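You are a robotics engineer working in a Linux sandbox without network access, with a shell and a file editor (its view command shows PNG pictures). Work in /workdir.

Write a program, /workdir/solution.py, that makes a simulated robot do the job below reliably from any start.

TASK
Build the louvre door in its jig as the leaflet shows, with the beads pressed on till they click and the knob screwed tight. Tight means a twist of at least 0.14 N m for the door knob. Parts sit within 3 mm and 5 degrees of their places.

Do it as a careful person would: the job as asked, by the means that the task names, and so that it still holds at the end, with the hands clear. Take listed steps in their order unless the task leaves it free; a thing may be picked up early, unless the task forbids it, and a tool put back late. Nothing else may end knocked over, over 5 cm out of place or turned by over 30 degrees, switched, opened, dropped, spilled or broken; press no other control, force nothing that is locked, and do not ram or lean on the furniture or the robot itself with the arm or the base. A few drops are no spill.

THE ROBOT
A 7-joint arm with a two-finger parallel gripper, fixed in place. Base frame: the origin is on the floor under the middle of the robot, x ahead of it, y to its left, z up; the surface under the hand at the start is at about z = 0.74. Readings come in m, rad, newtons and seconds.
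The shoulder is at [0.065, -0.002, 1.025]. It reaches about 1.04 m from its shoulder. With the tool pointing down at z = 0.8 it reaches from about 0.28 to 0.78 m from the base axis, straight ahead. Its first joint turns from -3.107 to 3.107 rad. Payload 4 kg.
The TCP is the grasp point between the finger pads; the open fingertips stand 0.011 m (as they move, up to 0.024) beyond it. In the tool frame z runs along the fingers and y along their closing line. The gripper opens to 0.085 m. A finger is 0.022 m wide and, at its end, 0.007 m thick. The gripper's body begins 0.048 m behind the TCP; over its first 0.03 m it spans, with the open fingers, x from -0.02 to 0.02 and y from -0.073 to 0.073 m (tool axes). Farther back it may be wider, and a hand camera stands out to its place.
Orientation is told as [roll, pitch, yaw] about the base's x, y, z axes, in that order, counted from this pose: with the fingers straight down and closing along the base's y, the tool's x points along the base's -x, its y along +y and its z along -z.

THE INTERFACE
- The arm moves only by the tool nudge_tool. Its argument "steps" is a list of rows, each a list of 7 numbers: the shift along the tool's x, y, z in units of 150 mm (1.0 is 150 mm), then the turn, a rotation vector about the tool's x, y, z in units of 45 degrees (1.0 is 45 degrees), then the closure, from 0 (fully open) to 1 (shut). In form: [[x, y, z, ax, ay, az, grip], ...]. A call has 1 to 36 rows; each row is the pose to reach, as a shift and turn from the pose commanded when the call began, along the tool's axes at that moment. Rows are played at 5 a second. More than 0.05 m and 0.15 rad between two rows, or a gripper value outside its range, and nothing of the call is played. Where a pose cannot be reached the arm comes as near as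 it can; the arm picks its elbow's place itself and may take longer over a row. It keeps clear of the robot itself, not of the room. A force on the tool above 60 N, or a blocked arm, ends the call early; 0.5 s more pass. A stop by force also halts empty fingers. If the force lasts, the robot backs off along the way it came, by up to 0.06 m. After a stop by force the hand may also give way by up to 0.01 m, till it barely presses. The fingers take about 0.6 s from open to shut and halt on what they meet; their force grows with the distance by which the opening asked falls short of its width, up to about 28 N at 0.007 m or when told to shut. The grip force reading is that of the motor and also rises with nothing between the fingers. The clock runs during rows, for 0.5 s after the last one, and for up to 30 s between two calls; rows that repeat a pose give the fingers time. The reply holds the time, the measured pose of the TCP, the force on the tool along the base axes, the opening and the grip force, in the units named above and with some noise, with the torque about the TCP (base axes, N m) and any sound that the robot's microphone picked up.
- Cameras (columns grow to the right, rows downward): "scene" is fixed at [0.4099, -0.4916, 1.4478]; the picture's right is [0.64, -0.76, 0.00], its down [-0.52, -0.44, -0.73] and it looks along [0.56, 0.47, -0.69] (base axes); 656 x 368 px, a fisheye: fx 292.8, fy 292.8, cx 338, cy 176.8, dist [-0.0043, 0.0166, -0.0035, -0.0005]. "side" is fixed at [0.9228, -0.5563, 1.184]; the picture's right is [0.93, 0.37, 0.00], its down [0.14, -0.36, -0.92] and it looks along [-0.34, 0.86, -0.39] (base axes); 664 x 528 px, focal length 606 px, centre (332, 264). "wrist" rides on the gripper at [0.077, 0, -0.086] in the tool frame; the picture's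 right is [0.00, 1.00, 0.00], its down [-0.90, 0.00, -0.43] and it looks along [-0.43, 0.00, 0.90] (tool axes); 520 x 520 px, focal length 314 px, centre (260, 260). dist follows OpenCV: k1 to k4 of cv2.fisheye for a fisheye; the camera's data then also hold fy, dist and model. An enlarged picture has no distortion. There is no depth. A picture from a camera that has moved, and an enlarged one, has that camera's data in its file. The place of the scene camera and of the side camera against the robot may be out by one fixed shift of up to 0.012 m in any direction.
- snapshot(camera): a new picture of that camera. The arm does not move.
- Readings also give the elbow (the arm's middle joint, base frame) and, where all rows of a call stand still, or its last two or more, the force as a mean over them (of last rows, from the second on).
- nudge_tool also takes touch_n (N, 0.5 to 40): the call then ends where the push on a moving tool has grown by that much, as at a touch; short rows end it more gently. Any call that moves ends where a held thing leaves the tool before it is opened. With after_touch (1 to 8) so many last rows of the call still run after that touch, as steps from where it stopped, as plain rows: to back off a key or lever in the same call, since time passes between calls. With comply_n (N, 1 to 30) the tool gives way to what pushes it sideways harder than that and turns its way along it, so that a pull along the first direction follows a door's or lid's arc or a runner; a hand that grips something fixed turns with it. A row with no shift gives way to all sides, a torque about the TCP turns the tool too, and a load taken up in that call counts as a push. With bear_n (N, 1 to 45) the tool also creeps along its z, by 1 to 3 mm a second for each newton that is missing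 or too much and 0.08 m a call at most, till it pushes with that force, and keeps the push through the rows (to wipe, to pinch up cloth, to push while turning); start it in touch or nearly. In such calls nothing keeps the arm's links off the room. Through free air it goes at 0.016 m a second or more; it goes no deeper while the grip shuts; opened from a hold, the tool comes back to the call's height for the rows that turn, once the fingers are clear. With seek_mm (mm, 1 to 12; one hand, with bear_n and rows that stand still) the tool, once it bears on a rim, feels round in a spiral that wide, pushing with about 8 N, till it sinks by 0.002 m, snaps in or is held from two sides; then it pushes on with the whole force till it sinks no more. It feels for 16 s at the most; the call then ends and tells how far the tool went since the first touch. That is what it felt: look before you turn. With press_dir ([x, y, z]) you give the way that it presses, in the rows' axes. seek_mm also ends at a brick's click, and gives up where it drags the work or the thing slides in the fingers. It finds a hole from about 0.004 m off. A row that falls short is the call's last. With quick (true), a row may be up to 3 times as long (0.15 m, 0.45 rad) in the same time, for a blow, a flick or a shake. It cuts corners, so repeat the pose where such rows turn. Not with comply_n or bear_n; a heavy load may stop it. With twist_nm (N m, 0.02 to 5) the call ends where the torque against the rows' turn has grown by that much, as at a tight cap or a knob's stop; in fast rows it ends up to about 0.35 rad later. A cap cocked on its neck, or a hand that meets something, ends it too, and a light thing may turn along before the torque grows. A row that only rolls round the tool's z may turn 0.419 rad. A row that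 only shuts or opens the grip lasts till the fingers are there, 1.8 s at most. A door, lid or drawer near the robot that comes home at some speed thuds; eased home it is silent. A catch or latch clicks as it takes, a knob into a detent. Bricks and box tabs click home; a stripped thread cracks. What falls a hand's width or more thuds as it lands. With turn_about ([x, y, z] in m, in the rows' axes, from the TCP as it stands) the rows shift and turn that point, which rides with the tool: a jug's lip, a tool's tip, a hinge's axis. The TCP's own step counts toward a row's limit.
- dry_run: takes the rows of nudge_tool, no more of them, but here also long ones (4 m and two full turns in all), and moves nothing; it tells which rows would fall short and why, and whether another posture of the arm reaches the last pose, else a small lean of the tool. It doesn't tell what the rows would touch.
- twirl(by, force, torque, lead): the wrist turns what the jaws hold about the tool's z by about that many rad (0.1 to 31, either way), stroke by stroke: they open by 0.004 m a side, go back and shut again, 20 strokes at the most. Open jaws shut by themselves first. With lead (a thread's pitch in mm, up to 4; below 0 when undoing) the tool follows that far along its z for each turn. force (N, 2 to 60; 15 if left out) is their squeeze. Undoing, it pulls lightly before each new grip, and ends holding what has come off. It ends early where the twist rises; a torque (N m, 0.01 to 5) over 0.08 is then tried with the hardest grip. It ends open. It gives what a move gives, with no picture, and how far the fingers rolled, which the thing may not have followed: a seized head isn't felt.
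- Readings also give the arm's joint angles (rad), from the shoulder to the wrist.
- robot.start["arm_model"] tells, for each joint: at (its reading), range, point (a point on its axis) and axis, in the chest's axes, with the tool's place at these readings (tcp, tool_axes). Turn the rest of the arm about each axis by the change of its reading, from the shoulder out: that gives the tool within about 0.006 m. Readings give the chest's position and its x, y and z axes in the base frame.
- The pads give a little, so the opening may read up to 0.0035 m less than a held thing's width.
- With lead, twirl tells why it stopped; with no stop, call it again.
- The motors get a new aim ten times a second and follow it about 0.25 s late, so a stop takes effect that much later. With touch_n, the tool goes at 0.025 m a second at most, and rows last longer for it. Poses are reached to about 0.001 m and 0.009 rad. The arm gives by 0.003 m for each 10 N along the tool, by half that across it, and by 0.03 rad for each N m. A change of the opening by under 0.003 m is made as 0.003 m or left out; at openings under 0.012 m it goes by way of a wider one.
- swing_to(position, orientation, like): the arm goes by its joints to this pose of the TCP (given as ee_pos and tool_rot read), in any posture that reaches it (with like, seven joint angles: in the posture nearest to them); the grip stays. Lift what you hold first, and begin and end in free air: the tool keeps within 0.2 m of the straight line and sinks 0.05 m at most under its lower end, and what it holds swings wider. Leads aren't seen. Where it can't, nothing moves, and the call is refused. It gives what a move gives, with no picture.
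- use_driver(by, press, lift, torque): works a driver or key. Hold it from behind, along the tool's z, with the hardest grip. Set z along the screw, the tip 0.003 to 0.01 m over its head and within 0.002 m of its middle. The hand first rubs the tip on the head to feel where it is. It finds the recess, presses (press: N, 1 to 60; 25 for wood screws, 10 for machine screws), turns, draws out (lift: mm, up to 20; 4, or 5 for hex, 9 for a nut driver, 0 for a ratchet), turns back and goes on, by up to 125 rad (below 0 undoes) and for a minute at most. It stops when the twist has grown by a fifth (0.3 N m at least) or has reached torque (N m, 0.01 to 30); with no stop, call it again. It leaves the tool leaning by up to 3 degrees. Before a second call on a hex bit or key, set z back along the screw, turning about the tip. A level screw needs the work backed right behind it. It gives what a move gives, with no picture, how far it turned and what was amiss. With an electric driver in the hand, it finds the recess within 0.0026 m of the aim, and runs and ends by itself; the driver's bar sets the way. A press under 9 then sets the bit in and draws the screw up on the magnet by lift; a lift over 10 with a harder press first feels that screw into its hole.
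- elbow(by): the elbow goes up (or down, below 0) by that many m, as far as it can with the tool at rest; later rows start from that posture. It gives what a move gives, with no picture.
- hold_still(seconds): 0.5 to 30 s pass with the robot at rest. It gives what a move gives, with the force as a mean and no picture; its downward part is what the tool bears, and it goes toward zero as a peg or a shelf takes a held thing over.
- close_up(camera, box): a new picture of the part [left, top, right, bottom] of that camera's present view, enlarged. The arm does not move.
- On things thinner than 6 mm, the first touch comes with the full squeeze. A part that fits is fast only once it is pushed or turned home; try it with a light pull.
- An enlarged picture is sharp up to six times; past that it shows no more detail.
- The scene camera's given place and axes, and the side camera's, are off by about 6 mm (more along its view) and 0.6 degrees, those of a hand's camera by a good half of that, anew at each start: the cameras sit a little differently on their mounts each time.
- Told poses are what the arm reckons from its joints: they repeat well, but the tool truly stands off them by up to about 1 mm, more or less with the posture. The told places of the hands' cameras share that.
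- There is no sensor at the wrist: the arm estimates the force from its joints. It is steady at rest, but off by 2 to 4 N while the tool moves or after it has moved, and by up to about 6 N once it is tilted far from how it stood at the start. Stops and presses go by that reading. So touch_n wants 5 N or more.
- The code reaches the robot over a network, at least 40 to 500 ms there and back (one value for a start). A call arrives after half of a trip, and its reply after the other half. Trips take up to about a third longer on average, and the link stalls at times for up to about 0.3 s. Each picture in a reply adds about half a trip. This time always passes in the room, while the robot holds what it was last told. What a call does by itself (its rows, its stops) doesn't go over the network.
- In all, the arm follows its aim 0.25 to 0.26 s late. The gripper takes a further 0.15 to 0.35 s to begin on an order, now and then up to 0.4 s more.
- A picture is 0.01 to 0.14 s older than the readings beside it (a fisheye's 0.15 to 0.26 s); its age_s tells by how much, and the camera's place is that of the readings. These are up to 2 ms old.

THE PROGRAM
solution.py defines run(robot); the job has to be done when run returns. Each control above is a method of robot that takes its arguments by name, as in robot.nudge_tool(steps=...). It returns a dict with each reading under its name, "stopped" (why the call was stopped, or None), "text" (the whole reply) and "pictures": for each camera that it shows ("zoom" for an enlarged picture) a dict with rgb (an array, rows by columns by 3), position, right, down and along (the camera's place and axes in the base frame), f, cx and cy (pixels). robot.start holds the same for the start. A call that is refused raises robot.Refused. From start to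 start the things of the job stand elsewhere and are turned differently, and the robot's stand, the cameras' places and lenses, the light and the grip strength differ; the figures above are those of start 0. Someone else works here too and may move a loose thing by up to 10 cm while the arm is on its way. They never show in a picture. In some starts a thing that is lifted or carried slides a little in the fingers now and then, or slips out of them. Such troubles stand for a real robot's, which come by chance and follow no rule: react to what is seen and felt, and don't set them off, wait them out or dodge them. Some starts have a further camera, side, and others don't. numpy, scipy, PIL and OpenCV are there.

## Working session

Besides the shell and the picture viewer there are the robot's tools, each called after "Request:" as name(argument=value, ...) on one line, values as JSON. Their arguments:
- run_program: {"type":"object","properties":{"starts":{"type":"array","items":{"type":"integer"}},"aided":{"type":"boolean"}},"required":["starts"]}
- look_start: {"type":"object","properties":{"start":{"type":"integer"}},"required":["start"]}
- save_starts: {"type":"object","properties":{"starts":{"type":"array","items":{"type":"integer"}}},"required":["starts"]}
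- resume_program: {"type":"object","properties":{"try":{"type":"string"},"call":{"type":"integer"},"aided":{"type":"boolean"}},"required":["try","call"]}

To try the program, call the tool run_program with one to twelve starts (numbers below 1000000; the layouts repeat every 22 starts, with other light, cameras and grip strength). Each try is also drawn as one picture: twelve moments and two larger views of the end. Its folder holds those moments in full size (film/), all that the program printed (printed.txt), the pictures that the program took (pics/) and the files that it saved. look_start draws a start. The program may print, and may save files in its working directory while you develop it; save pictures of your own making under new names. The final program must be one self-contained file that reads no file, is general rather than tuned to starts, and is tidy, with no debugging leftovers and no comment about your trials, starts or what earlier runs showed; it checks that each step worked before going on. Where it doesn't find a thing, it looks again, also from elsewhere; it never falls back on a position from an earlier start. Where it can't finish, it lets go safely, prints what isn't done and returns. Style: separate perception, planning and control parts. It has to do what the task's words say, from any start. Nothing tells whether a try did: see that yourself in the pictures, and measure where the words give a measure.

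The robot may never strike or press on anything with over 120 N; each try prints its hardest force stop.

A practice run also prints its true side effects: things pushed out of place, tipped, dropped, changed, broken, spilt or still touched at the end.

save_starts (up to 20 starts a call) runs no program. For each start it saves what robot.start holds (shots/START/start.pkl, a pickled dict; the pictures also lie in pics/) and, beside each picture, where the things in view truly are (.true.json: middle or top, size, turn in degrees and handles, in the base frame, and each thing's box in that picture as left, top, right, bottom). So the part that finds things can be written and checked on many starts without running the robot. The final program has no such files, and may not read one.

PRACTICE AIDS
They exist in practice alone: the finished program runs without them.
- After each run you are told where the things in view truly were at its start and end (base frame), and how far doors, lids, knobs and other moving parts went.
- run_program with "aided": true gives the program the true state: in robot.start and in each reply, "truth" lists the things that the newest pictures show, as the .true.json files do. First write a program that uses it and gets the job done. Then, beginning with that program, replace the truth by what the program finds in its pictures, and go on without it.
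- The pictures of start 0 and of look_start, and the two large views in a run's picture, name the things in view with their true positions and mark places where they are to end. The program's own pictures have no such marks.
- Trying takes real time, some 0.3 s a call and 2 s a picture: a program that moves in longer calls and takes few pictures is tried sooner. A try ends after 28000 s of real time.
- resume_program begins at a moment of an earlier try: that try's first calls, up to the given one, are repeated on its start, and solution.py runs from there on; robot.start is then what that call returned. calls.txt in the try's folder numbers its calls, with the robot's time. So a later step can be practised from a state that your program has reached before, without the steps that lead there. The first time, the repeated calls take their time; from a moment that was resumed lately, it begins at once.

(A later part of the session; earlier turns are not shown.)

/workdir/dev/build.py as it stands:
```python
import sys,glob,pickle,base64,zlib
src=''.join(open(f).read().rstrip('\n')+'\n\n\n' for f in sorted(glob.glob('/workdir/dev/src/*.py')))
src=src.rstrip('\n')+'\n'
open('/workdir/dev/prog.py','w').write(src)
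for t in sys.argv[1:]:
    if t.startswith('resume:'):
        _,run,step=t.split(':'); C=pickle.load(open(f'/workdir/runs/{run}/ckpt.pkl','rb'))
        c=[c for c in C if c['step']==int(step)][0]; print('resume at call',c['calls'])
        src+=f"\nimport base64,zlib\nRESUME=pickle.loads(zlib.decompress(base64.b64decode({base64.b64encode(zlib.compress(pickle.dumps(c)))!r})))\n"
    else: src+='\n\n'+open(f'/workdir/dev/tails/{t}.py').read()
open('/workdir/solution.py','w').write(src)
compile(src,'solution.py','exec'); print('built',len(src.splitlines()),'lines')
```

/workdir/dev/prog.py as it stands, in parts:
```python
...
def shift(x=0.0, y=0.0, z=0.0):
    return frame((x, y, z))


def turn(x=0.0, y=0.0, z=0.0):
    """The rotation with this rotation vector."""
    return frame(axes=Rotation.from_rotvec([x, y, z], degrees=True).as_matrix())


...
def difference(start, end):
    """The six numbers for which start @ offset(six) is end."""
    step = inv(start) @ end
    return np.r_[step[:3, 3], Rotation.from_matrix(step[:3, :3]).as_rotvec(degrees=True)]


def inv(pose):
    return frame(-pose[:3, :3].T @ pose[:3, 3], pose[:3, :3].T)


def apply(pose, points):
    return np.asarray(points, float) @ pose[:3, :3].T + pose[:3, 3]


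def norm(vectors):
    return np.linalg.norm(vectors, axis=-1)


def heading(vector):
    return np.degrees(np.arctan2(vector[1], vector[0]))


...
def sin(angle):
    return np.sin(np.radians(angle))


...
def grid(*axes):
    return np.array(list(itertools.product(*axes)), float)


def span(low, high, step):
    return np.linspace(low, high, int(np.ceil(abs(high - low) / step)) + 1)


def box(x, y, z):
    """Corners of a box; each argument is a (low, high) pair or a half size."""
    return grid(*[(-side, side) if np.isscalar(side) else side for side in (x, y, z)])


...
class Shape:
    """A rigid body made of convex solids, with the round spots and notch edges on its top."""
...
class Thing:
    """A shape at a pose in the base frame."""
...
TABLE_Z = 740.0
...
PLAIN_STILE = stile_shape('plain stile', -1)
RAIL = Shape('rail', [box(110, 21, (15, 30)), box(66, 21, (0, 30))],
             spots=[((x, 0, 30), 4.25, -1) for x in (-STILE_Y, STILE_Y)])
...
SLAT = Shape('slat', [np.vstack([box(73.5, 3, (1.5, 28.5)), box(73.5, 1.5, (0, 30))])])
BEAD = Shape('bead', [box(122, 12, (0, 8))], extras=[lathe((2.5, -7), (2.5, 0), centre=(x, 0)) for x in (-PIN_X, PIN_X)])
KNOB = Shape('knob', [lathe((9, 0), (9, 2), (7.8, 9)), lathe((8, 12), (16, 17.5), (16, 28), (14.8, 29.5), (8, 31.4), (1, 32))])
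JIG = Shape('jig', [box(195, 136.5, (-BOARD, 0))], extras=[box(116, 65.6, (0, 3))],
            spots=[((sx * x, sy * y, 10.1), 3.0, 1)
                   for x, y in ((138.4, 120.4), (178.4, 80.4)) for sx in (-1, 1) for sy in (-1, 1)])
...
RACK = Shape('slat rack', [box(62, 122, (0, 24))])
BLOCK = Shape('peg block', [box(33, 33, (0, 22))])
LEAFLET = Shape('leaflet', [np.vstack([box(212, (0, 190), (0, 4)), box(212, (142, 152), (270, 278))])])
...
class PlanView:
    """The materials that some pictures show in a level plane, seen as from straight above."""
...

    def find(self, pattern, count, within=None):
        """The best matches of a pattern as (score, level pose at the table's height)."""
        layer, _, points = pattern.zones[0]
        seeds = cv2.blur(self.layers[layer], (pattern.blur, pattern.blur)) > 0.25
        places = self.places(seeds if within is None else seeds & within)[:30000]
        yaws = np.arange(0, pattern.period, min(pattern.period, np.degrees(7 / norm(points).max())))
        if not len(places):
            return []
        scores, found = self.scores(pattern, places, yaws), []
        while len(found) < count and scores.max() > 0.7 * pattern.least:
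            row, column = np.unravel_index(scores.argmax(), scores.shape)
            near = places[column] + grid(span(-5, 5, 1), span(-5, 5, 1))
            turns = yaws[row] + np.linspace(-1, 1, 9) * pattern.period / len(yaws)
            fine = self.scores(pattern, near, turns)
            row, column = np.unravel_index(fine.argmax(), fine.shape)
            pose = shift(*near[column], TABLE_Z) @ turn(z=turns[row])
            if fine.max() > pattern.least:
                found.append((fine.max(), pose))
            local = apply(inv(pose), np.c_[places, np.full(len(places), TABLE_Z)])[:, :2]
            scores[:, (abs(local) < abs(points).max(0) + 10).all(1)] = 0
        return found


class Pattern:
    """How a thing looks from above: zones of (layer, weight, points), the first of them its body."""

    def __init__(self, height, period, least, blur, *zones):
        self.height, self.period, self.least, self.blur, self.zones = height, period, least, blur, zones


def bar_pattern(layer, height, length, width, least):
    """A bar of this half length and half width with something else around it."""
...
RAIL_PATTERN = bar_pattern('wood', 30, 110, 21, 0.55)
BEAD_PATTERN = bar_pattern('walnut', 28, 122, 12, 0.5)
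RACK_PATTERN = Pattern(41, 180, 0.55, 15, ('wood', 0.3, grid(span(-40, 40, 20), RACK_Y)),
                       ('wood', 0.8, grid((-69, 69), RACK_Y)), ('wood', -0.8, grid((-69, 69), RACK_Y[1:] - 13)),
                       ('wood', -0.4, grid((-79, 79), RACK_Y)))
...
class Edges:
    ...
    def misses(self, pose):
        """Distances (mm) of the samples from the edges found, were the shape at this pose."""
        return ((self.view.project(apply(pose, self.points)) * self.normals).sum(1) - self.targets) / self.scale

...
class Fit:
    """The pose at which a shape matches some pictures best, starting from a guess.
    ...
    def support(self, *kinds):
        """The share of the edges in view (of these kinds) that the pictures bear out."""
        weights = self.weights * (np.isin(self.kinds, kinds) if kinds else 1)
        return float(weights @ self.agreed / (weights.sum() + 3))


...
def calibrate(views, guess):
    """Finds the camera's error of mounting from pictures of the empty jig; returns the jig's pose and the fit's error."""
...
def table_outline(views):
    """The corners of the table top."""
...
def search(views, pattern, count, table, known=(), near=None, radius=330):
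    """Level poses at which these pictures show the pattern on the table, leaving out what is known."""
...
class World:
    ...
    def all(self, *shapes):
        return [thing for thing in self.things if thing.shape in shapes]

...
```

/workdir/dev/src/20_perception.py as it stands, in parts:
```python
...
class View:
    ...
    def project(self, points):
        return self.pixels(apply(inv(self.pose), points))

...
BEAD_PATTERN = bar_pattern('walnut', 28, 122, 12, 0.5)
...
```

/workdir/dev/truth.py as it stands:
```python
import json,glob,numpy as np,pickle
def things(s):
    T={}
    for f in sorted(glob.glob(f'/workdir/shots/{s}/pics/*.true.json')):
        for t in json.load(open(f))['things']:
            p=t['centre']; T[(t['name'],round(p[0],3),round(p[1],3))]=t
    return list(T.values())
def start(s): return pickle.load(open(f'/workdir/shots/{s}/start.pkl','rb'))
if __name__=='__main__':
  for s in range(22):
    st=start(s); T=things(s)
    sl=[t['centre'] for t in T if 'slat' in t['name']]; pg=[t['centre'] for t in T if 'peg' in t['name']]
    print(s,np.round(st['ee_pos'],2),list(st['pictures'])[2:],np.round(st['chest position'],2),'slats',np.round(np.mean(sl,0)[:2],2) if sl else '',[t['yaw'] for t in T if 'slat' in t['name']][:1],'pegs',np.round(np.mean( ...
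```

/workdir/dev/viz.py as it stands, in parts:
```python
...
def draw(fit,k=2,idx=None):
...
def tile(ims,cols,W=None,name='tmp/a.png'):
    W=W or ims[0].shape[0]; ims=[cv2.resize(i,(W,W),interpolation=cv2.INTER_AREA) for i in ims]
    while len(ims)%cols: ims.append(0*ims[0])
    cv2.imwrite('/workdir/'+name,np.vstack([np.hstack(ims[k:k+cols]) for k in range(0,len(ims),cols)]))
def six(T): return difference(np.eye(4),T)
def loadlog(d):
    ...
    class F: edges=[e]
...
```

View /workdir/tmp/a.png

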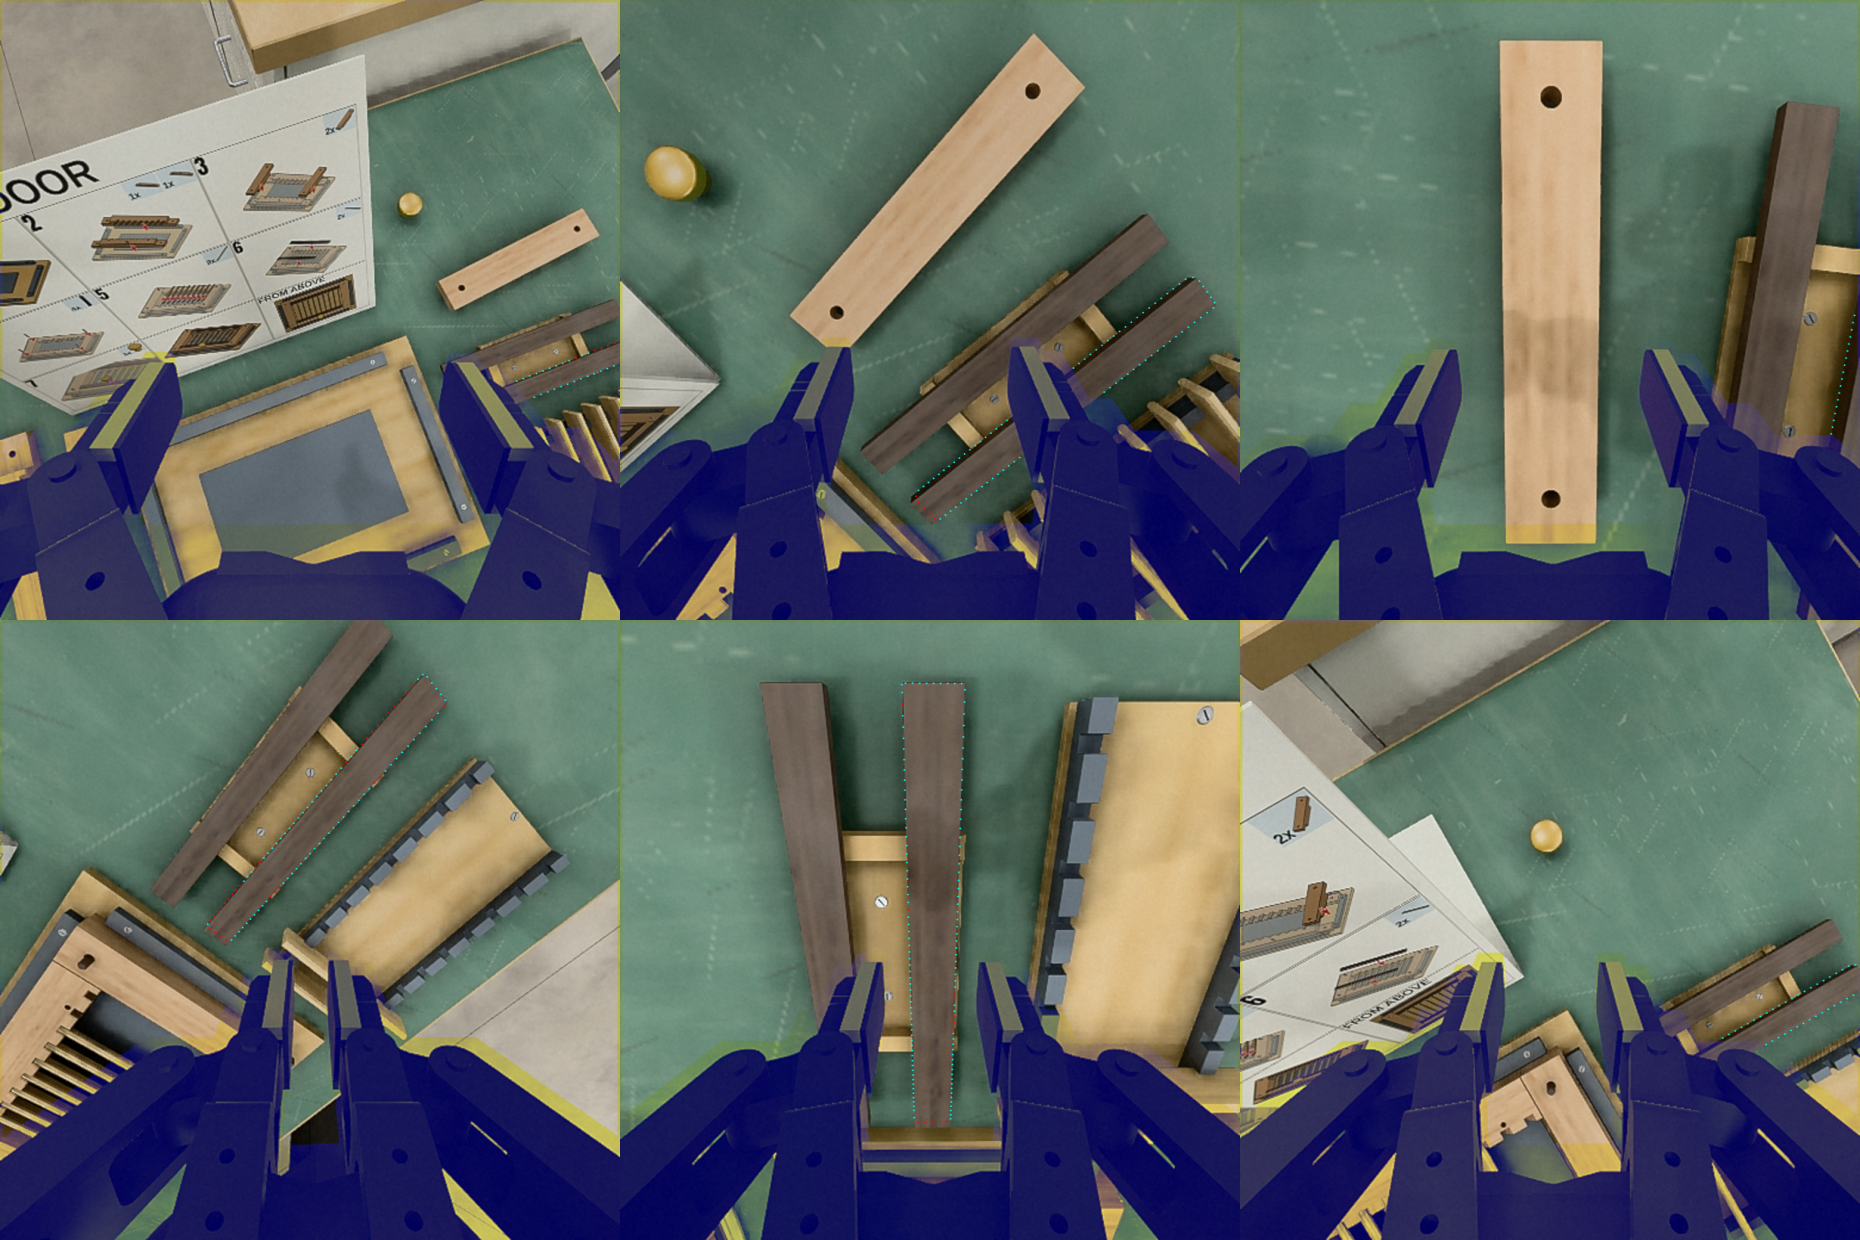

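```bash
cd /workdir && cat > tmp/bead.py <<'E'
import sys; sys.path.insert(0,'dev')
from viz import *
V,X=loadlog('017_start1'); J=X['J']
vs=[V[j] for j in (7,29,71,73,74,75)]
for y in (20,74):
  for L,W,T in ((124,12,8),(124.5,12,8),(125,12,8),(125.5,12,8),(126,12,8),(125,12,7),(125,12.3,7),(125,12.3,8)):
    S=Shape('b',[box(L,W,(0,T))])
    g=J@shift(345,y,0)
    f=Fit(vs,S,g,(6,6,8,0.01,0.01,3),reach=3)
    ends=np.concatenate([e.misses(f.pose)[(abs(e.points[:,0])>L-.01)&(abs(e.points[:,1])<W-1)&(e.strength>.3)] for e in f.edges])
    sides=np.concatenate([e.misses(f.pose)[(abs(e.points[:,0])<L-1)&(e.strength>.3)] for e in f.edges])
    print(y,L,W,T,difference(J,f.pose),round(f.support(),3),np.median(ends).round(2),np.median(sides).round(2))
E
python3 tmp/bead.py; python3 dev/truth.py | cut -c1-260
```

```text
20 124 12 8 [345.79  19.72   0.17   0.     0.     0.05] 0.856 -0.51 0.14
20 124.5 12 8 [345.24  19.74   0.35   0.     0.     0.06] 0.885 -0.23 0.15
20 125 12 8 [345.04  19.68  -0.12   0.     0.     0.07] 0.885 0.02 0.16
20 125.5 12 8 [344.78  19.63  -0.44   0.    -0.     0.08] 0.892 0.28 0.11
20 126 12 8 [344.24  19.63  -0.42   0.    -0.     0.08] 0.863 0.48 0.12
20 125 12 7 [345.04  19.7    0.59   0.     0.     0.06] 0.891 -0.09 0.01
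20 125 12.3 7 [345.03  19.76   0.49   0.     0.     0.09] 0.833 -0.16 0.28
20 125 12.3 8 [345.02  19.73  -0.59   0.     0.     0.09] 0.797 -0.2 0.32
74 124 12 8 [345.91  73.69  -0.57   0.     0.     0.07] 0.817 -0.37 0.22
74 124.5 12 8 [345.34  73.7   -0.43   0.     0.     0.05] 0.835 -0.48 0.21
74 125 12 8 [345.    73.69  -0.56   0.     0.     0.06] 0.849 -0.07 0.2
74 125.5 12 8 [344.86  73.68  -0.83   0.    -0.     0.09] 0.845 0.31 0.19
74 126 12 8 [344.22  73.68  -0.73   0.    -0.     0.09] 0.82 0.47 0.18
74 125 12 7 [344.93  73.7    0.12   0.     0.     0.05] 0.862 -0.15 0.1
74 125 12.3 7 [344.92  73.67   0.12   0.     0.    -0.02] 0.756 -0.15 0.34
74 125 12.3 8 [345.01  74.02  -0.53   0.     0.     0.06] 0.619 -0.03 0.48
0 [0.22 0.38 1.03] ['side'] [-0.    0.    1.02] slats [0.69 0.01] [-45.0] pegs [0.31 0.68] | kst(0.35,0.50,46) pst(0.31,0.56,42) rail(0.98,0.16,101) rail(0.16,0.70,-37)
1 [ 0.52 -0.17  1.01] ['side'] [-0.    0.    1.02] slats [ 0.39 -0.48] [-90.0] pegs [0.6  0.26] | kst(0.49,0.10,-4) pst(0.51,0.18,-2) rail(0.66,-0.52,-173) rail(0.52,0.35,-84)
2 [0.35 0.3  1.04] ['side'] [-0.    0.    1.02] slats [ 0.65 -0.03] [-45.0] pegs [0.28 0.65] | kst(0.31,0.46,45) pst(0.25,0.50,45) rail(0.95,0.20,-106) rail(0.14,0.60,28)
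3 [0.46 0.09 1.09] ['side'] [-0.    0.    1.02] slats [ 0.39 -0.48] [-90.0] pegs [0.6  0.26] | kst(0.53,0.10,-4) pst(0.53,0.18,-1) rail(0.74,-0.48,172) rail(0.43,0.34,47)
4 [ 0.54 -0.04  1.  ] ['side'] [-0.    0.    1.02] slats [ 0.39 -0.43] [-90.0] pegs [0.6  0.31] | kst(0.75,0.15,-1) pst(0.65,0.23,-178) rail(0.69,-0.46,38) rail(0.40,0.35,-127)
5 [ 0.19 -0.43  1.05] ['side'] [-0.    0.    1.02] slats [ 0.39 -0.53] [-90.0] pegs [0.6  0.21] | kst(0.47,0.05,3) pst(0.47,0.12,0) rail(0.71,-0.54,122) rail(0.38,0.28,16)
6 [ 0.5  -0.02  1.04] ['side'] [ 0.   -0.    1.02] slats [ 0.65 -0.03] [-45.0] pegs [0.28 0.65] | kst(0.30,0.45,47) pst(0.25,0.50,45) rail(0.93,0.10,-151) rail(0.11,0.54,156)
7 [0.34 0.33 1.04] ['side'] [-0.    0.    1.02] slats [ 0.69 -0.06] [-45.0] pegs [0.31 0.61] | kst(0.37,0.44,-139) pst(0.29,0.47,45) rail(0.94,0.13,56) rail(0.16,0.57,-124)
8 [0.43 0.15 1.07] ['side'] [0.   0.   1.02] slats [0.69 0.01] [-45.0] pegs [0.31 0.68] | kst(0.34,0.50,45) pst(0.28,0.54,44) rail(0.94,0.26,114) rail(0.19,0.71,-64)
9 [0.18 0.41 1.02] ['side'] [0.   0.   1.02] slats [0.69 0.01] [-45.0] pegs [0.31 0.68] | kst(0.34,0.47,-136) pst(0.28,0.52,44) rail(0.87,0.15,44) rail(0.16,0.63,-119)
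10 [0.32 0.33 1.03] ['side'] [0.   0.   1.02] slats [0.58 0.04] [-45.0] pegs [0.21 0.72] | kst(0.22,0.51,40) pst(0.18,0.57,45) rail(0.82,0.23,51) rail(0.06,0.66,-95)
11 [0.24 0.41 1.02] ['side'] [-0.   -0.    1.02] slats [ 0.69 -0.06] [-45.0] pegs [0.31 0.61] | kst(0.33,0.39,50) pst(0.31,0.49,40) rail(0.96,0.03,-135) rail(0.14,0.50,-62)
12 [0.48 0.15 1.07] ['side'] [ 0.   -0.    1.02] slats [0.69 0.01] [-45.0] pegs [0.31 0.68] | kst(0.39,0.53,46) pst(0.31,0.53,46) rail(1.02,0.28,73) rail(0.16,0.61,54)
13 [0.32 0.35 1.01] ['side'] [ 0.   -0.    1.02] slats [ 0.65 -0.03] [-45.0] pegs [0.28 0.65] | kst(0.28,0.44,44) pst(0.25,0.51,45) rail(0.88,0.10,33) rail(0.10,0.61,112)
14 [ 0.32 -0.33  0.99] ['side'] [-0.   -0.    1.02] slats [ 0.39 -0.38] [-90.0] pegs [0.6  0.36] | kst(0.48,0.21,-1) pst(0.48,0.28,-2) rail(0.79,-0.31,-10) rail(0.77,0.45,-79)
15 [ 0.54 -0.08  1.01] ['side'] [-0.   -0.    1.02] slats [ 0.39 -0.48] [-90.0] pegs [0.6  0.26] | kst(0.47,0.09,-2) pst(0.60,0.17,-4) rail(0.74,-0.52,-141) rail(0.40,0.33,173)
16 [0.52 0.04 1.  ] ['side'] [-0.    0.    1.02] slats [ 0.69 -0.06] [-45.0] pegs [0.31 0.61] | kst(0.34,0.39,45) pst(0.30,0.47,46) rail(0.99,0.20,145) rail(0.10,0.52,82)
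17 [ 0.53 -0.11  1.01] ['side'] [-0.    0.    1.02] slats [0.69 0.01] [-45.0] pegs [0.31 0.68] | kst(0.35,0.50,42) pst(0.33,0.60,46) rail(0.92,0.23,32) rail(0.13,0.61,-104)
18 [0.48 0.02 1.01] ['side'] [-0.   -0.    1.02] slats [0.69 0.01] [-45.0] pegs [0.31 0.68] | kst(0.33,0.48,44) pst(0.28,0.52,45) rail(0.97,0.17,39) rail(0.19,0.57,-64)
19 [ 0.31 -0.37  1.03] ['side'] [-0.   -0.    1.02] slats [ 0.39 -0.48] [-90.0] pegs [0.6  0.26] | kst(0.52,0.36,16) pst(0.58,0.15,10) rail(0.68,-0.49,154) rail(0.43,0.25,-90)
20 [ 0.46 -0.29  1.06] ['side'] [ 0.   -0.    1.02] slats [ 0.39 -0.53] [-90.0] pegs [0.6  0.21] | kst(0.49,0.05,3) pst(0.48,0.13,0) rail(0.71,-0.52,-49) rail(0.50,0.30,99)
21 [0.46 0.14 1.08] ['side'] [-0.   -0.    1.02] slats [ 0.39 -0.48] [-90.0] pegs [0.6  0.26] | kst(0.49,0.09,0) pst(0.52,0.17,-4) rail(0.64,-0.48,178) rail(0.43,0.32,104)
```

```bash
cd /workdir && cat > tmp/beads22.py <<'E'
import sys; sys.path.insert(0,'dev')
from viz import *
from truth import *
ims=[]
for s in range(22):
    st=start(s); T=things(s); p=st['pictures']['side']
    sl=[t['centre'] for t in T if 'slat' in t['name']]; yaw=[t['yaw'] for t in T if 'slat' in t['name']][0]
    c=np.mean(sl,0); d=np.array([np.cos(np.radians(yaw+90)),np.sin(np.radians(yaw+90)),0]); c=c+0.17*d; c[2]=.75
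    q=c-np.array(p['position']); u=p['cx']+p['f']*(q@p['right'])/(q@p['along']); v=p['cy']+p['f']*(q@p['down'])/(q@p['along']); r=0.2*p['f']/(q@p['along'])
    M=np.array([[1,0,r-u],[0,1,r*.7-v]])*(460/2/r)
    im=cv2.warpAffine(p['rgb'][...,::-1],M,(460,322),flags=cv2.INTER_CUBIC); cv2.putText(im,str(s),(5,22),0,.8,(0,255,255),2); ims.append(im)
ims+=[0*ims[0]]*2
cv2.imwrite('tmp/a.png',np.vstack([np.hstack(ims[k:k+4]) for k in range(0,24,4)]))
E
python3 tmp/beads22.py
```

```text
(no output)
```

View /workdir/tmp/a.png

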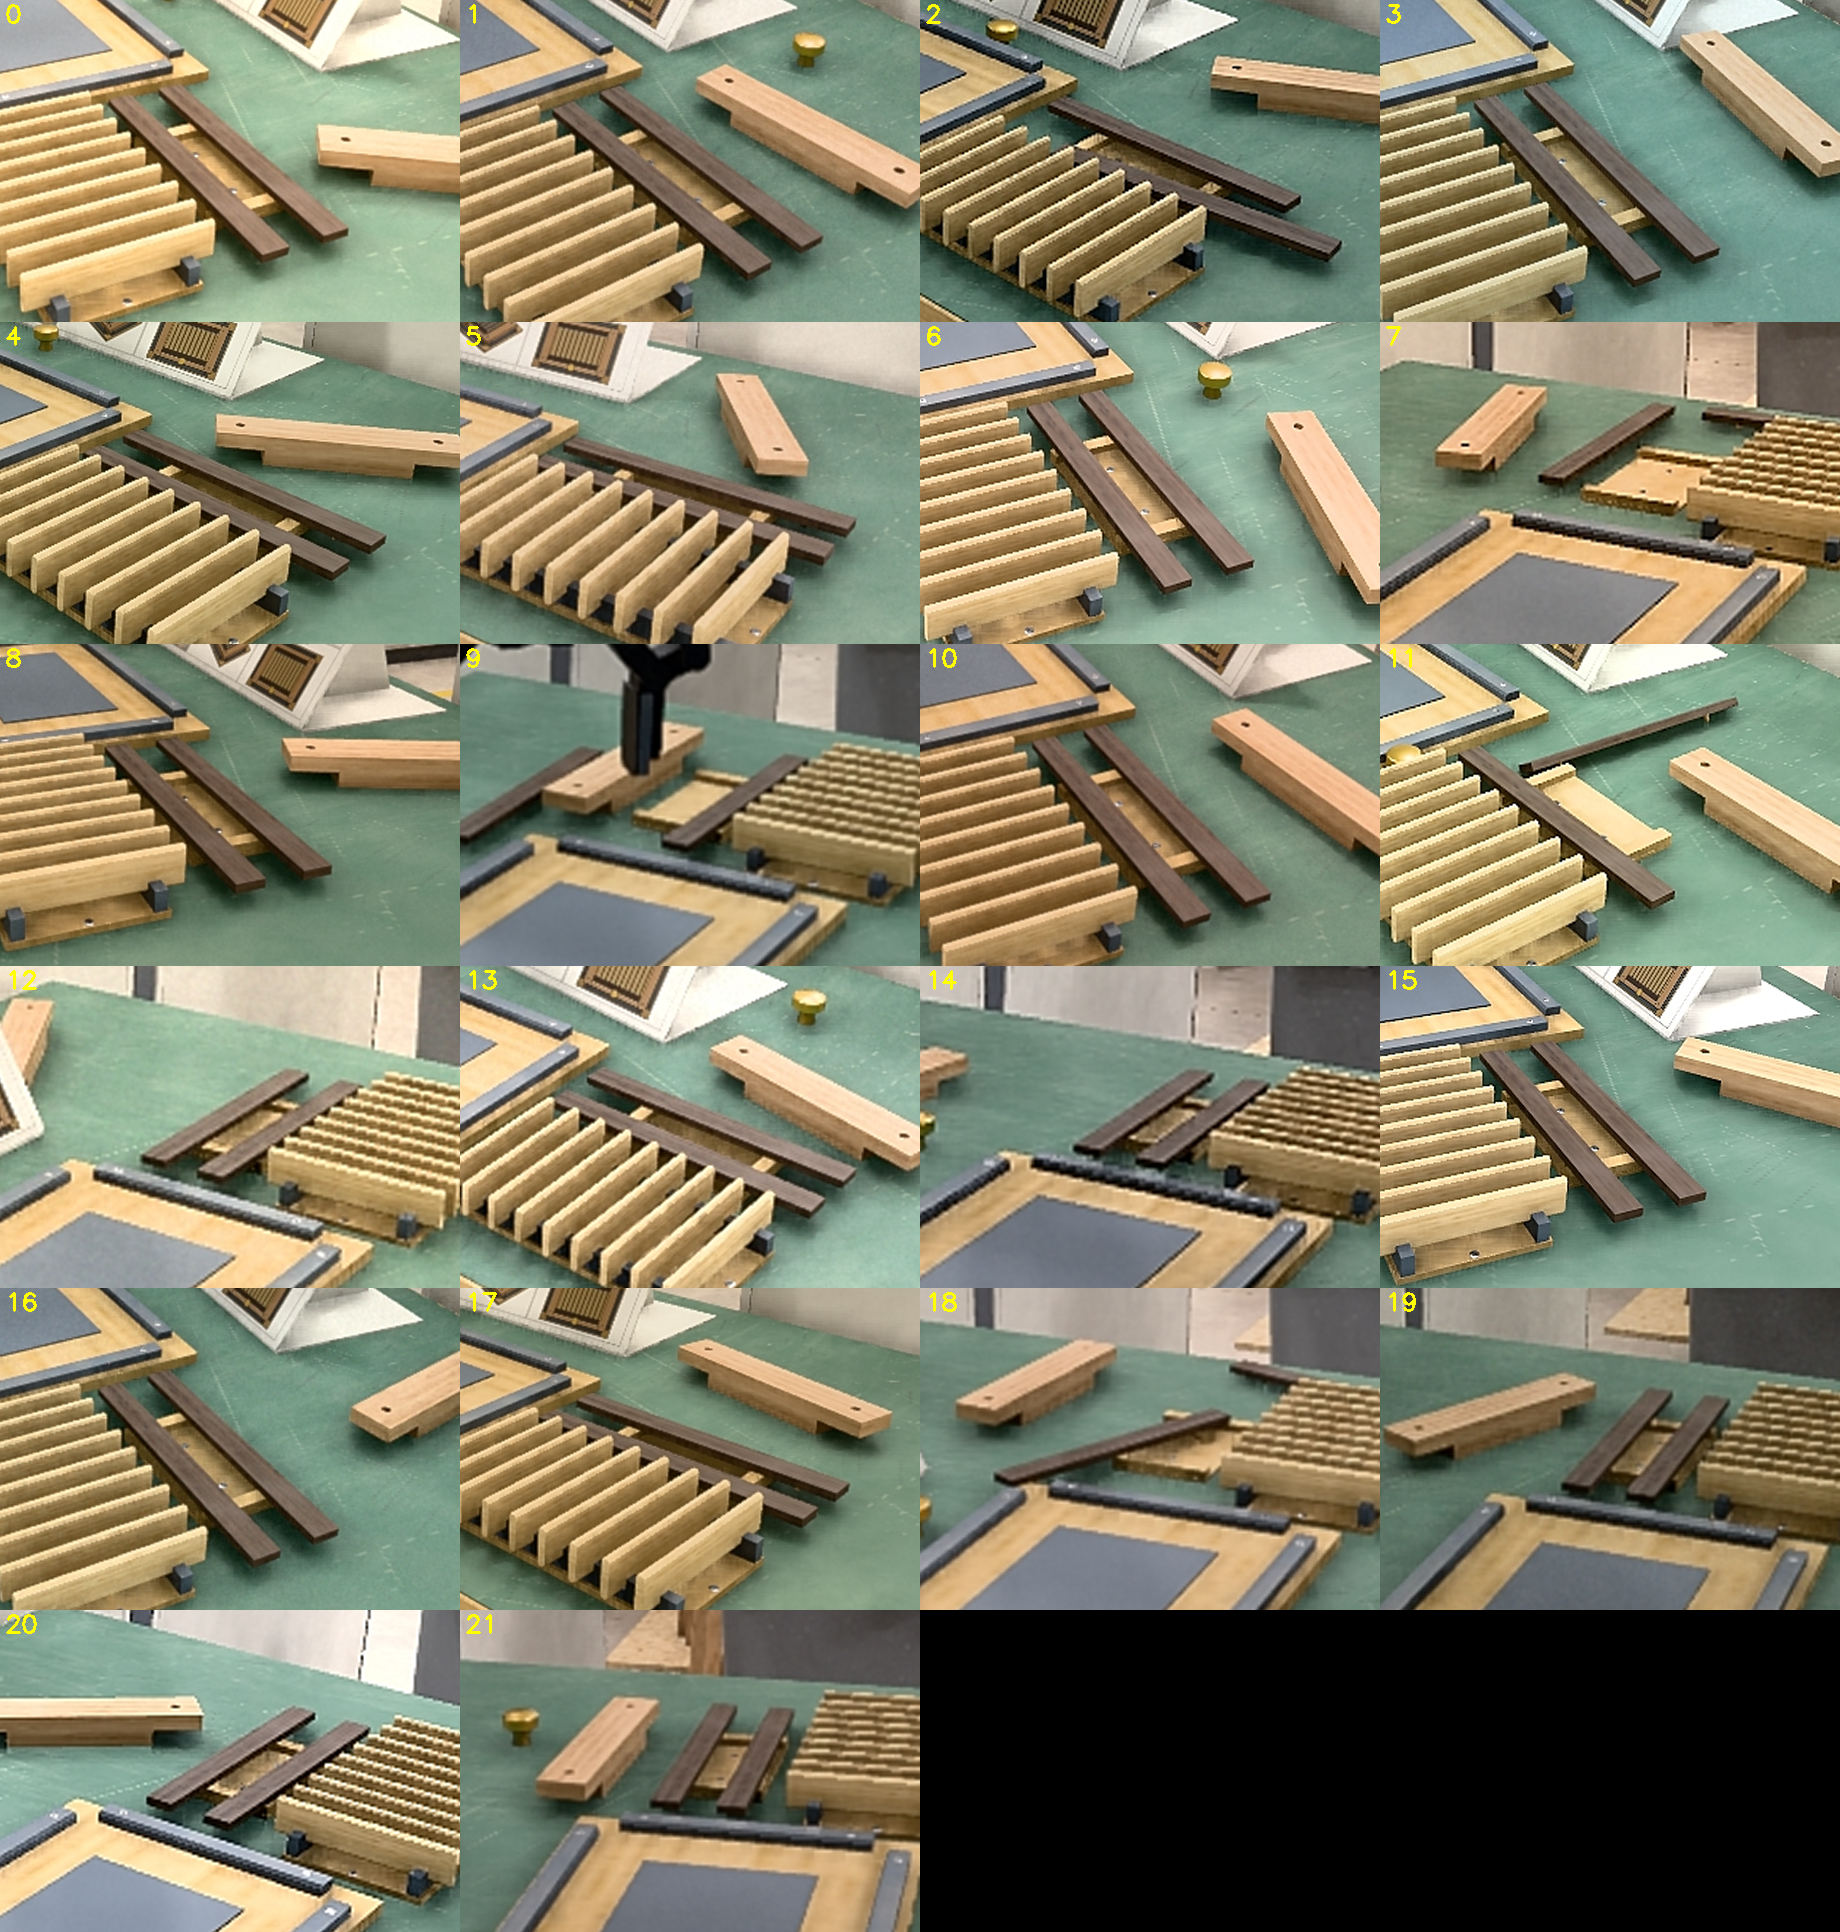

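```bash
cd /workdir && python3 - <<'E'
import re
p='dev/src/20_perception.py'; s=open(p).read()
a=s.index("    def find(self, pattern"); b=s.index("class Pattern")
s=s[:a]+'''    def refine(self, pattern, place, yaw, step):
        """The best (score, level pose at the table's height) near this place and yaw."""
        places, yaws = place + grid(span(-5, 5, 1), span(-5, 5, 1)), yaw + np.linspace(-step, step, 9)
        scores = self.scores(pattern, places, yaws)
        row, column = np.unravel_index(scores.argmax(), scores.shape)
        return scores.max(), shift(*places[column], TABLE_Z) @ turn(z=yaws[row])

    def find(self, pattern, count, within):
        """The best matches of a pattern as (score, pose)."""
        layer, _, points = pattern.zones[0]
        places = self.places(within & (cv2.blur(self.layers[layer], (pattern.blur, pattern.blur)) > 0.25))[:30000]
        step = min(pattern.period, np.degrees(5 / norm(points).max()))
        yaws = np.arange(0, pattern.period, step)
        if not len(places):
            return []
        scores, found = self.scores(pattern, places, yaws), []
        while len(found) < count and scores.max() > 0.7 * pattern.least:
            left, matches = scores.max(0), []
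            for _ in range(12):
                best = left.argmax()
                matches.append(self.refine(pattern, places[best], yaws[scores[:, best].argmax()], step))
                left[norm(places - places[best]) < 10] = 0
            score, pose = max(matches, key=lambda match: match[0])
            if score < pattern.least:
                break
            found.append((score, pose))
            local = apply(inv(pose), np.c_[places, np.full(len(places), TABLE_Z)])[:, :2]
            scores[:, (abs(local) < abs(points).max(0) + 10).all(1)] = 0
        return found


'''+s[b:]
s=s.replace("BEAD_PATTERN = bar_pattern('walnut', 28, 122, 12, 0.5)","BEAD_PATTERN = bar_pattern('walnut', 17, 125, 12, 0.5)")
open(p,'w').write(s)
p='dev/src/10_kit.py'; s=open(p).read()
s=s.replace("BEAD = Shape('bead', [box(122, 12, (0, 8))]","BEAD = Shape('bead', [box(125, 12, (0, 8))]")
open(p,'w').write(s)
E
python3 dev/build.py; cat > tmp/det4.py <<'E'
import sys; sys.path.insert(0,'dev')
from viz import *
import prog
for d in sys.argv[1:]:
    V,X=loadlog(d); J=X['J']
    if 'groups' in X: G=X['groups']; J,err=calibrate([V[g[0]] for g in G],X['J']); S=V[:12]
    else: S=V[:min(f[1][0] for f in X['fits'])]
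    tb=table_outline(S); known=[Thing(JIG,J)]; print(d,len(S))
    for n,c,sh in (('LEAFLET',1,LEAFLET),('RACK',1,RACK),('STILE',2,PLAIN_STILE),('RAIL',2,RAIL),('BEAD',2,BEAD),('BLOCK',1,BLOCK),('KNOB',1,KNOB)):
        t=time.time(); F=search(S,getattr(prog,n+'_PATTERN'),c+1,tb,known); print(' ',n,[six(inv(J)@p)[[0,1,5]].round(1).tolist() for p in F],round(time.time()-t,1))
        known+=[Thing(sh,p) for p in F[:c]]
E
python3 tmp/det4.py 017_start1 009_start4 009_start7 009_start15 009_start18
```

```text
built 1294 lines
017_start1 12
  LEAFLET [[-35.6, 188.3, 0.0], [207.3, 287.6, 70.2]] 0.8
  RACK [[397.9, -95.1, 90.7], [268.9, -95.3, 90.1]] 0.6
  STILE [[-330.3, 22.8, -91.7], [-248.3, 3.0, -95.3], [-495.3, -19.4, 95.8]] 0.8
  RAIL [[-498.3, 36.6, 95.5], [366.4, 176.9, -173.4]] 0.4
  BEAD [[343.7, 19.9, -179.8], [343.6, 74.9, -179.8]] 0.4
  BLOCK [[-410.5, 119.7, 90.1]] 0.3
  KNOB [[259.3, 298.7, 84.1]] 0.4
009_start4 12
  LEAFLET [[1.2, 246.3, -0.0]] 0.8
  RACK [[343.5, -93.4, 90.0]] 0.6
  STILE [[-326.7, 166.0, 92.2], [-248.8, 259.1, 89.6], [-419.5, -37.0, -127.4]] 0.8
  RAIL [[-453.5, -82.1, -127.9], [358.3, 202.6, -142.2]] 0.4
  BEAD [[344.4, 19.6, -179.9], [344.4, 74.6, -179.9]] 0.5
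  BLOCK [[-410.7, 120.0, 90.0]] 0.4
  KNOB [[-41.7, 209.3, 84.1]] 0.4
009_start7 12
  LEAFLET [[2.3, 247.5, 0.0]] 1.1
  RACK [[344.7, -96.0, 89.4]] 0.9
  STILE [[-326.4, -3.6, 89.9], [-247.9, 35.3, 85.5], [-544.2, -29.1, -168.5]] 1.1
  RAIL [[-488.3, -18.5, -169.5], [377.1, 220.7, -168.9]] 0.9
  BEAD [[540.5, -47.2, 91.3], [411.8, 119.6, 179.5]] 0.8
  BLOCK [[-410.6, 118.7, 88.7]] 0.7
  KNOB [[-50.0, 206.5, 56.9]] 0.7
009_start15 12
  LEAFLET [[20.7, 215.2, -0.3], [247.6, 286.6, 78.1]] 1.1
  RACK [[344.2, -95.3, 89.4]] 0.8
  STILE [[-238.0, -18.2, -92.2], [-320.2, 118.7, -94.4], [329.7, 223.7, -140.6]] 1.1
  RAIL [[-480.9, -83.6, 173.0], [371.6, 255.8, -140.8]] 0.7
  BEAD [[344.0, 18.7, -179.8], [343.9, 74.7, -179.8]] 0.5
  BLOCK [[-409.2, 119.5, 90.1]] 0.4
  KNOB [[-78.3, 176.0, 114.0]] 0.4
009_start18 12
  LEAFLET [[-1.7, 225.5, 0.8]] 1.5
  RACK [[316.9, -98.0, 90.1]] 1.1
  STILE [[-253.2, -11.0, 88.2], [-322.5, -15.3, 90.4]] 1.4
  RAIL [[-414.3, -48.0, 71.6], [411.9, 214.0, 172.8]] 1.0
  BEAD [[526.1, -44.0, 72.7], [294.0, 90.1, 154.4]] 0.8
  BLOCK [[-409.6, 119.6, 88.7]] 0.7
  KNOB [[80.4, 177.5, 27.2]] 0.8
```

```bash
cd /workdir && cat > tmp/rack2.py <<'E'
import sys; sys.path.insert(0,'dev')
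from viz import *
ims=[]
for d in sys.argv[1:]:
    V,X=loadlog(d); J=X['J']
    if 'groups' in X: G=X['groups']; J,err=calibrate([V[g[0]] for g in G],X['J'])
    S=V[:12]; tb=table_outline(S)
    c=apply(J,(345,-95,0)); P=PlanView(S,TABLE_Z+41,c-230,c+230)
    out=[]
    for k in range(-3,4):
        q=apply(J,(345+26*k,-95,0)); s,p=P.refine(RACK_PATTERN,q[:2],heading(J[:3,1]),2); out.append(round(float(s),2))
    print(d,out)
    ims.append(cv2.resize((np.dstack([P.layers['steel'],P.layers['table']*.5,P.layers['wood']])*255).astype(np.uint8),None,fx=2,fy=2)[:460,:460])
tile(ims,3,600)
E
python3 tmp/rack2.py 017_start1 009_start4 009_start7 009_start15 009_start18
```

```text
017_start1 [0.77, 0.86, 0.95, 1.07, 0.95, 0.84, 0.72]
009_start4 [0.81, 0.89, 0.97, 1.09, 0.98, 0.85, 0.73]
009_start7 [0.77, 0.84, 0.93, 1.04, 0.92, 0.8, 0.69]
009_start15 [0.81, 0.88, 0.98, 1.1, 0.98, 0.85, 0.73]
009_start18 [0.54, 0.61, 0.73, 0.82, 0.77, 0.68, 0.59]
```

View /workdir/tmp/a.png

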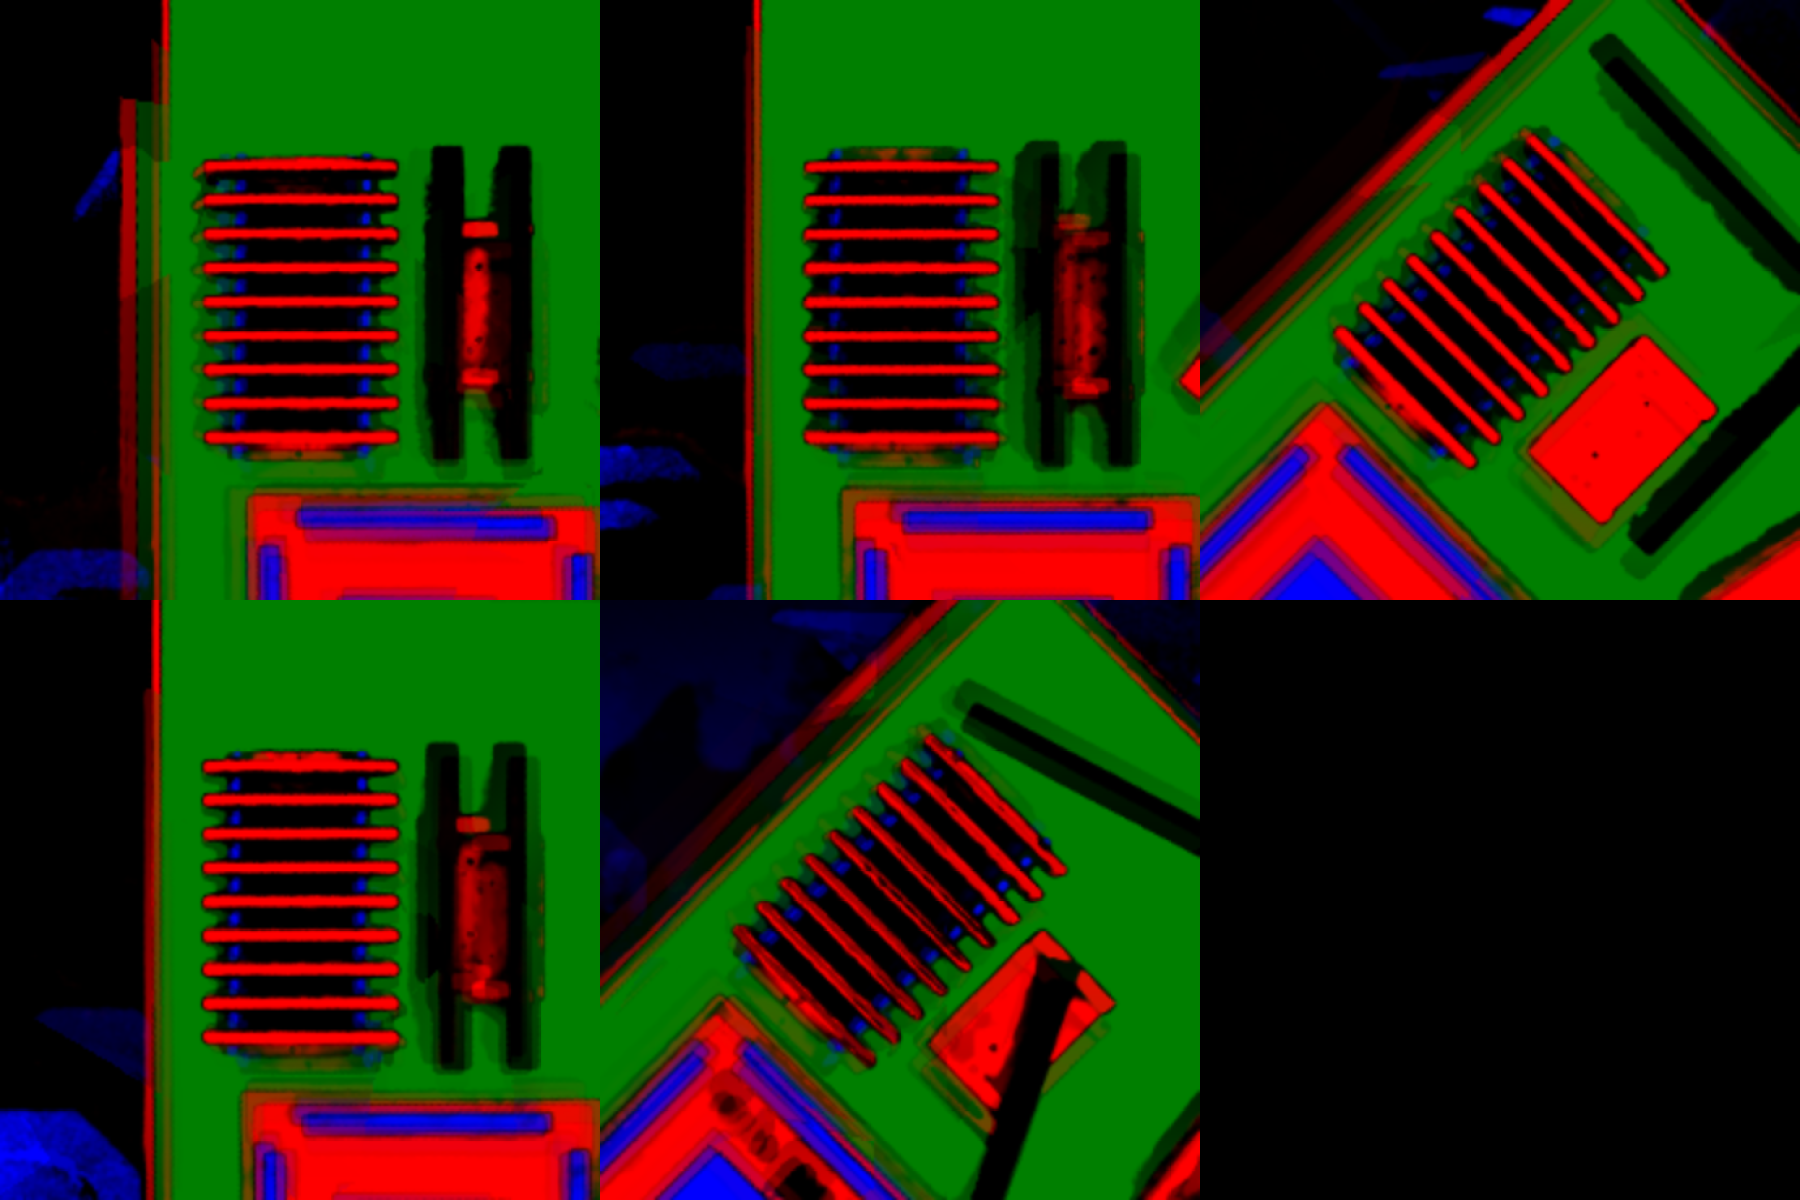

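```bash
cd /workdir && sed -i 's/(pattern.blur, pattern.blur)) > 0.25))\[:30000\]/(pattern.blur, pattern.blur)) > 0.15))[:30000]/' dev/src/20_perception.py && python3 dev/build.py && python3 tmp/det4.py 017_start1 009_start4 009_start7 009_start15 009_start18 | grep -E 'RACK|start|BEAD'
cat > tmp/bead2.py <<'E'
import sys; sys.path.insert(0,'dev')
from viz import *
ims=[]
for d in sys.argv[1:]:
    V,X=loadlog(d); J=X['J']; G=X['groups']; J,err=calibrate([V[g[0]] for g in G],X['J']); S=V[:12]; tb=table_outline(S)
    for p in search(S,BEAD_PATTERN,2,tb,[Thing(JIG,J)]):
        vs=[v for v in S if (lambda px:(px>10).all() and (px<510).all() and v.hidden[int(px[1]),int(px[0])]==0)(v.project(p[:3,3][None])[0])]
        best=None
        for z,roll in ((12,0),(7,0),(6,31),(6,-31)):
            f=Fit(vs,BEAD,p@shift(z=z)@turn(x=roll),(5,5,4,8,2,2),reach=4); print(d,len(vs),z,roll,difference(p,f.pose),round(f.support(),2))
            if best is None or f.support()>best.support(): best=f
        for e,im in list(zip(best.edges,draw(best,3)))[:3]:
            c=(e.view.project(p[:3,3][None])[0]*3).astype(int); ims.append(cv2.getRectSubPix(im,(600,600),(float(c[0]),float(c[1]))))
tile(ims,4,460)
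E
python3 tmp/bead2.py 009_start7 009_start18
```

```text
built 1294 lines
017_start1 12
  RACK [[344.9, -97.1, 90.1]] 0.7
  BEAD [[343.7, 19.9, -179.8], [343.6, 74.9, -179.8]] 0.5
009_start4 12
  RACK [[343.5, -93.4, 90.0]] 0.7
  BEAD [[344.4, 19.6, -179.9], [344.4, 74.6, -179.9]] 0.4
009_start7 12
  RACK [[344.7, -96.0, 89.4]] 1.1
  BEAD [[540.5, -47.2, 91.3], [411.8, 119.6, 179.5]] 0.9
009_start15 12
  RACK [[344.2, -95.3, 89.4]] 0.7
  BEAD [[344.0, 18.7, -179.8], [343.9, 74.7, -179.8]] 0.5
009_start18 12
  RACK [[342.3, -97.9, 90.1]] 1.2
  BEAD [[526.1, -44.0, 72.7], [294.0, 90.1, 154.4]] 0.9
009_start7 2 12 0 [-0.62 -1.47  7.58 23.4   0.38 -0.31] 0.94
009_start7 2 7 0 [-0.61 -1.51  7.49 23.38  0.37 -0.3 ] 0.94
009_start7 2 6 31 [-0.61 -1.5   7.49 23.6   0.37 -0.29] 0.94
009_start7 2 6 -31 [ -0.44  -4.19   7.03 -13.83  -0.32   0.08] 0.93
009_start7 2 12 0 [ 0.22 -1.03 11.31  2.87 -2.   -0.01] 0.73
009_start7 2 7 0 [-0.51 -1.46  6.1   1.52 -0.04  0.08] 0.7
009_start7 2 6 31 [ 0.1   0.32 10.29 27.4   0.02  0.04] 0.94
009_start7 2 6 -31 [ -0.71  -4.3    6.97 -42.01  -1.38  -0.11] 0.67
009_start18 2 12 0 [ 1.57  0.16 10.63 26.78  0.15  0.19] 0.74
009_start18 2 7 0 [ 1.58  0.16 10.59 26.76  0.14  0.2 ] 0.74
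009_start18 2 6 31 [ 1.56  0.18 10.59 27.13  0.15  0.19] 0.74
009_start18 2 6 -31 [  1.83  -2.67   9.23 -34.13  -0.55   0.14] 0.87
009_start18 2 12 0 [ -0.8   -1.59  12.27 -10.77  -1.16   0.23] 0.85
009_start18 2 7 0 [  0.99  -2.98   9.07 -22.65   1.11  -0.28] 0.78
009_start18 2 6 31 [ 0.33  0.06 10.17 26.56 -0.26  0.06] 0.88
009_start18 2 6 -31 [  0.89  -2.32  10.36 -12.95   0.81  -0.19] 0.83
```

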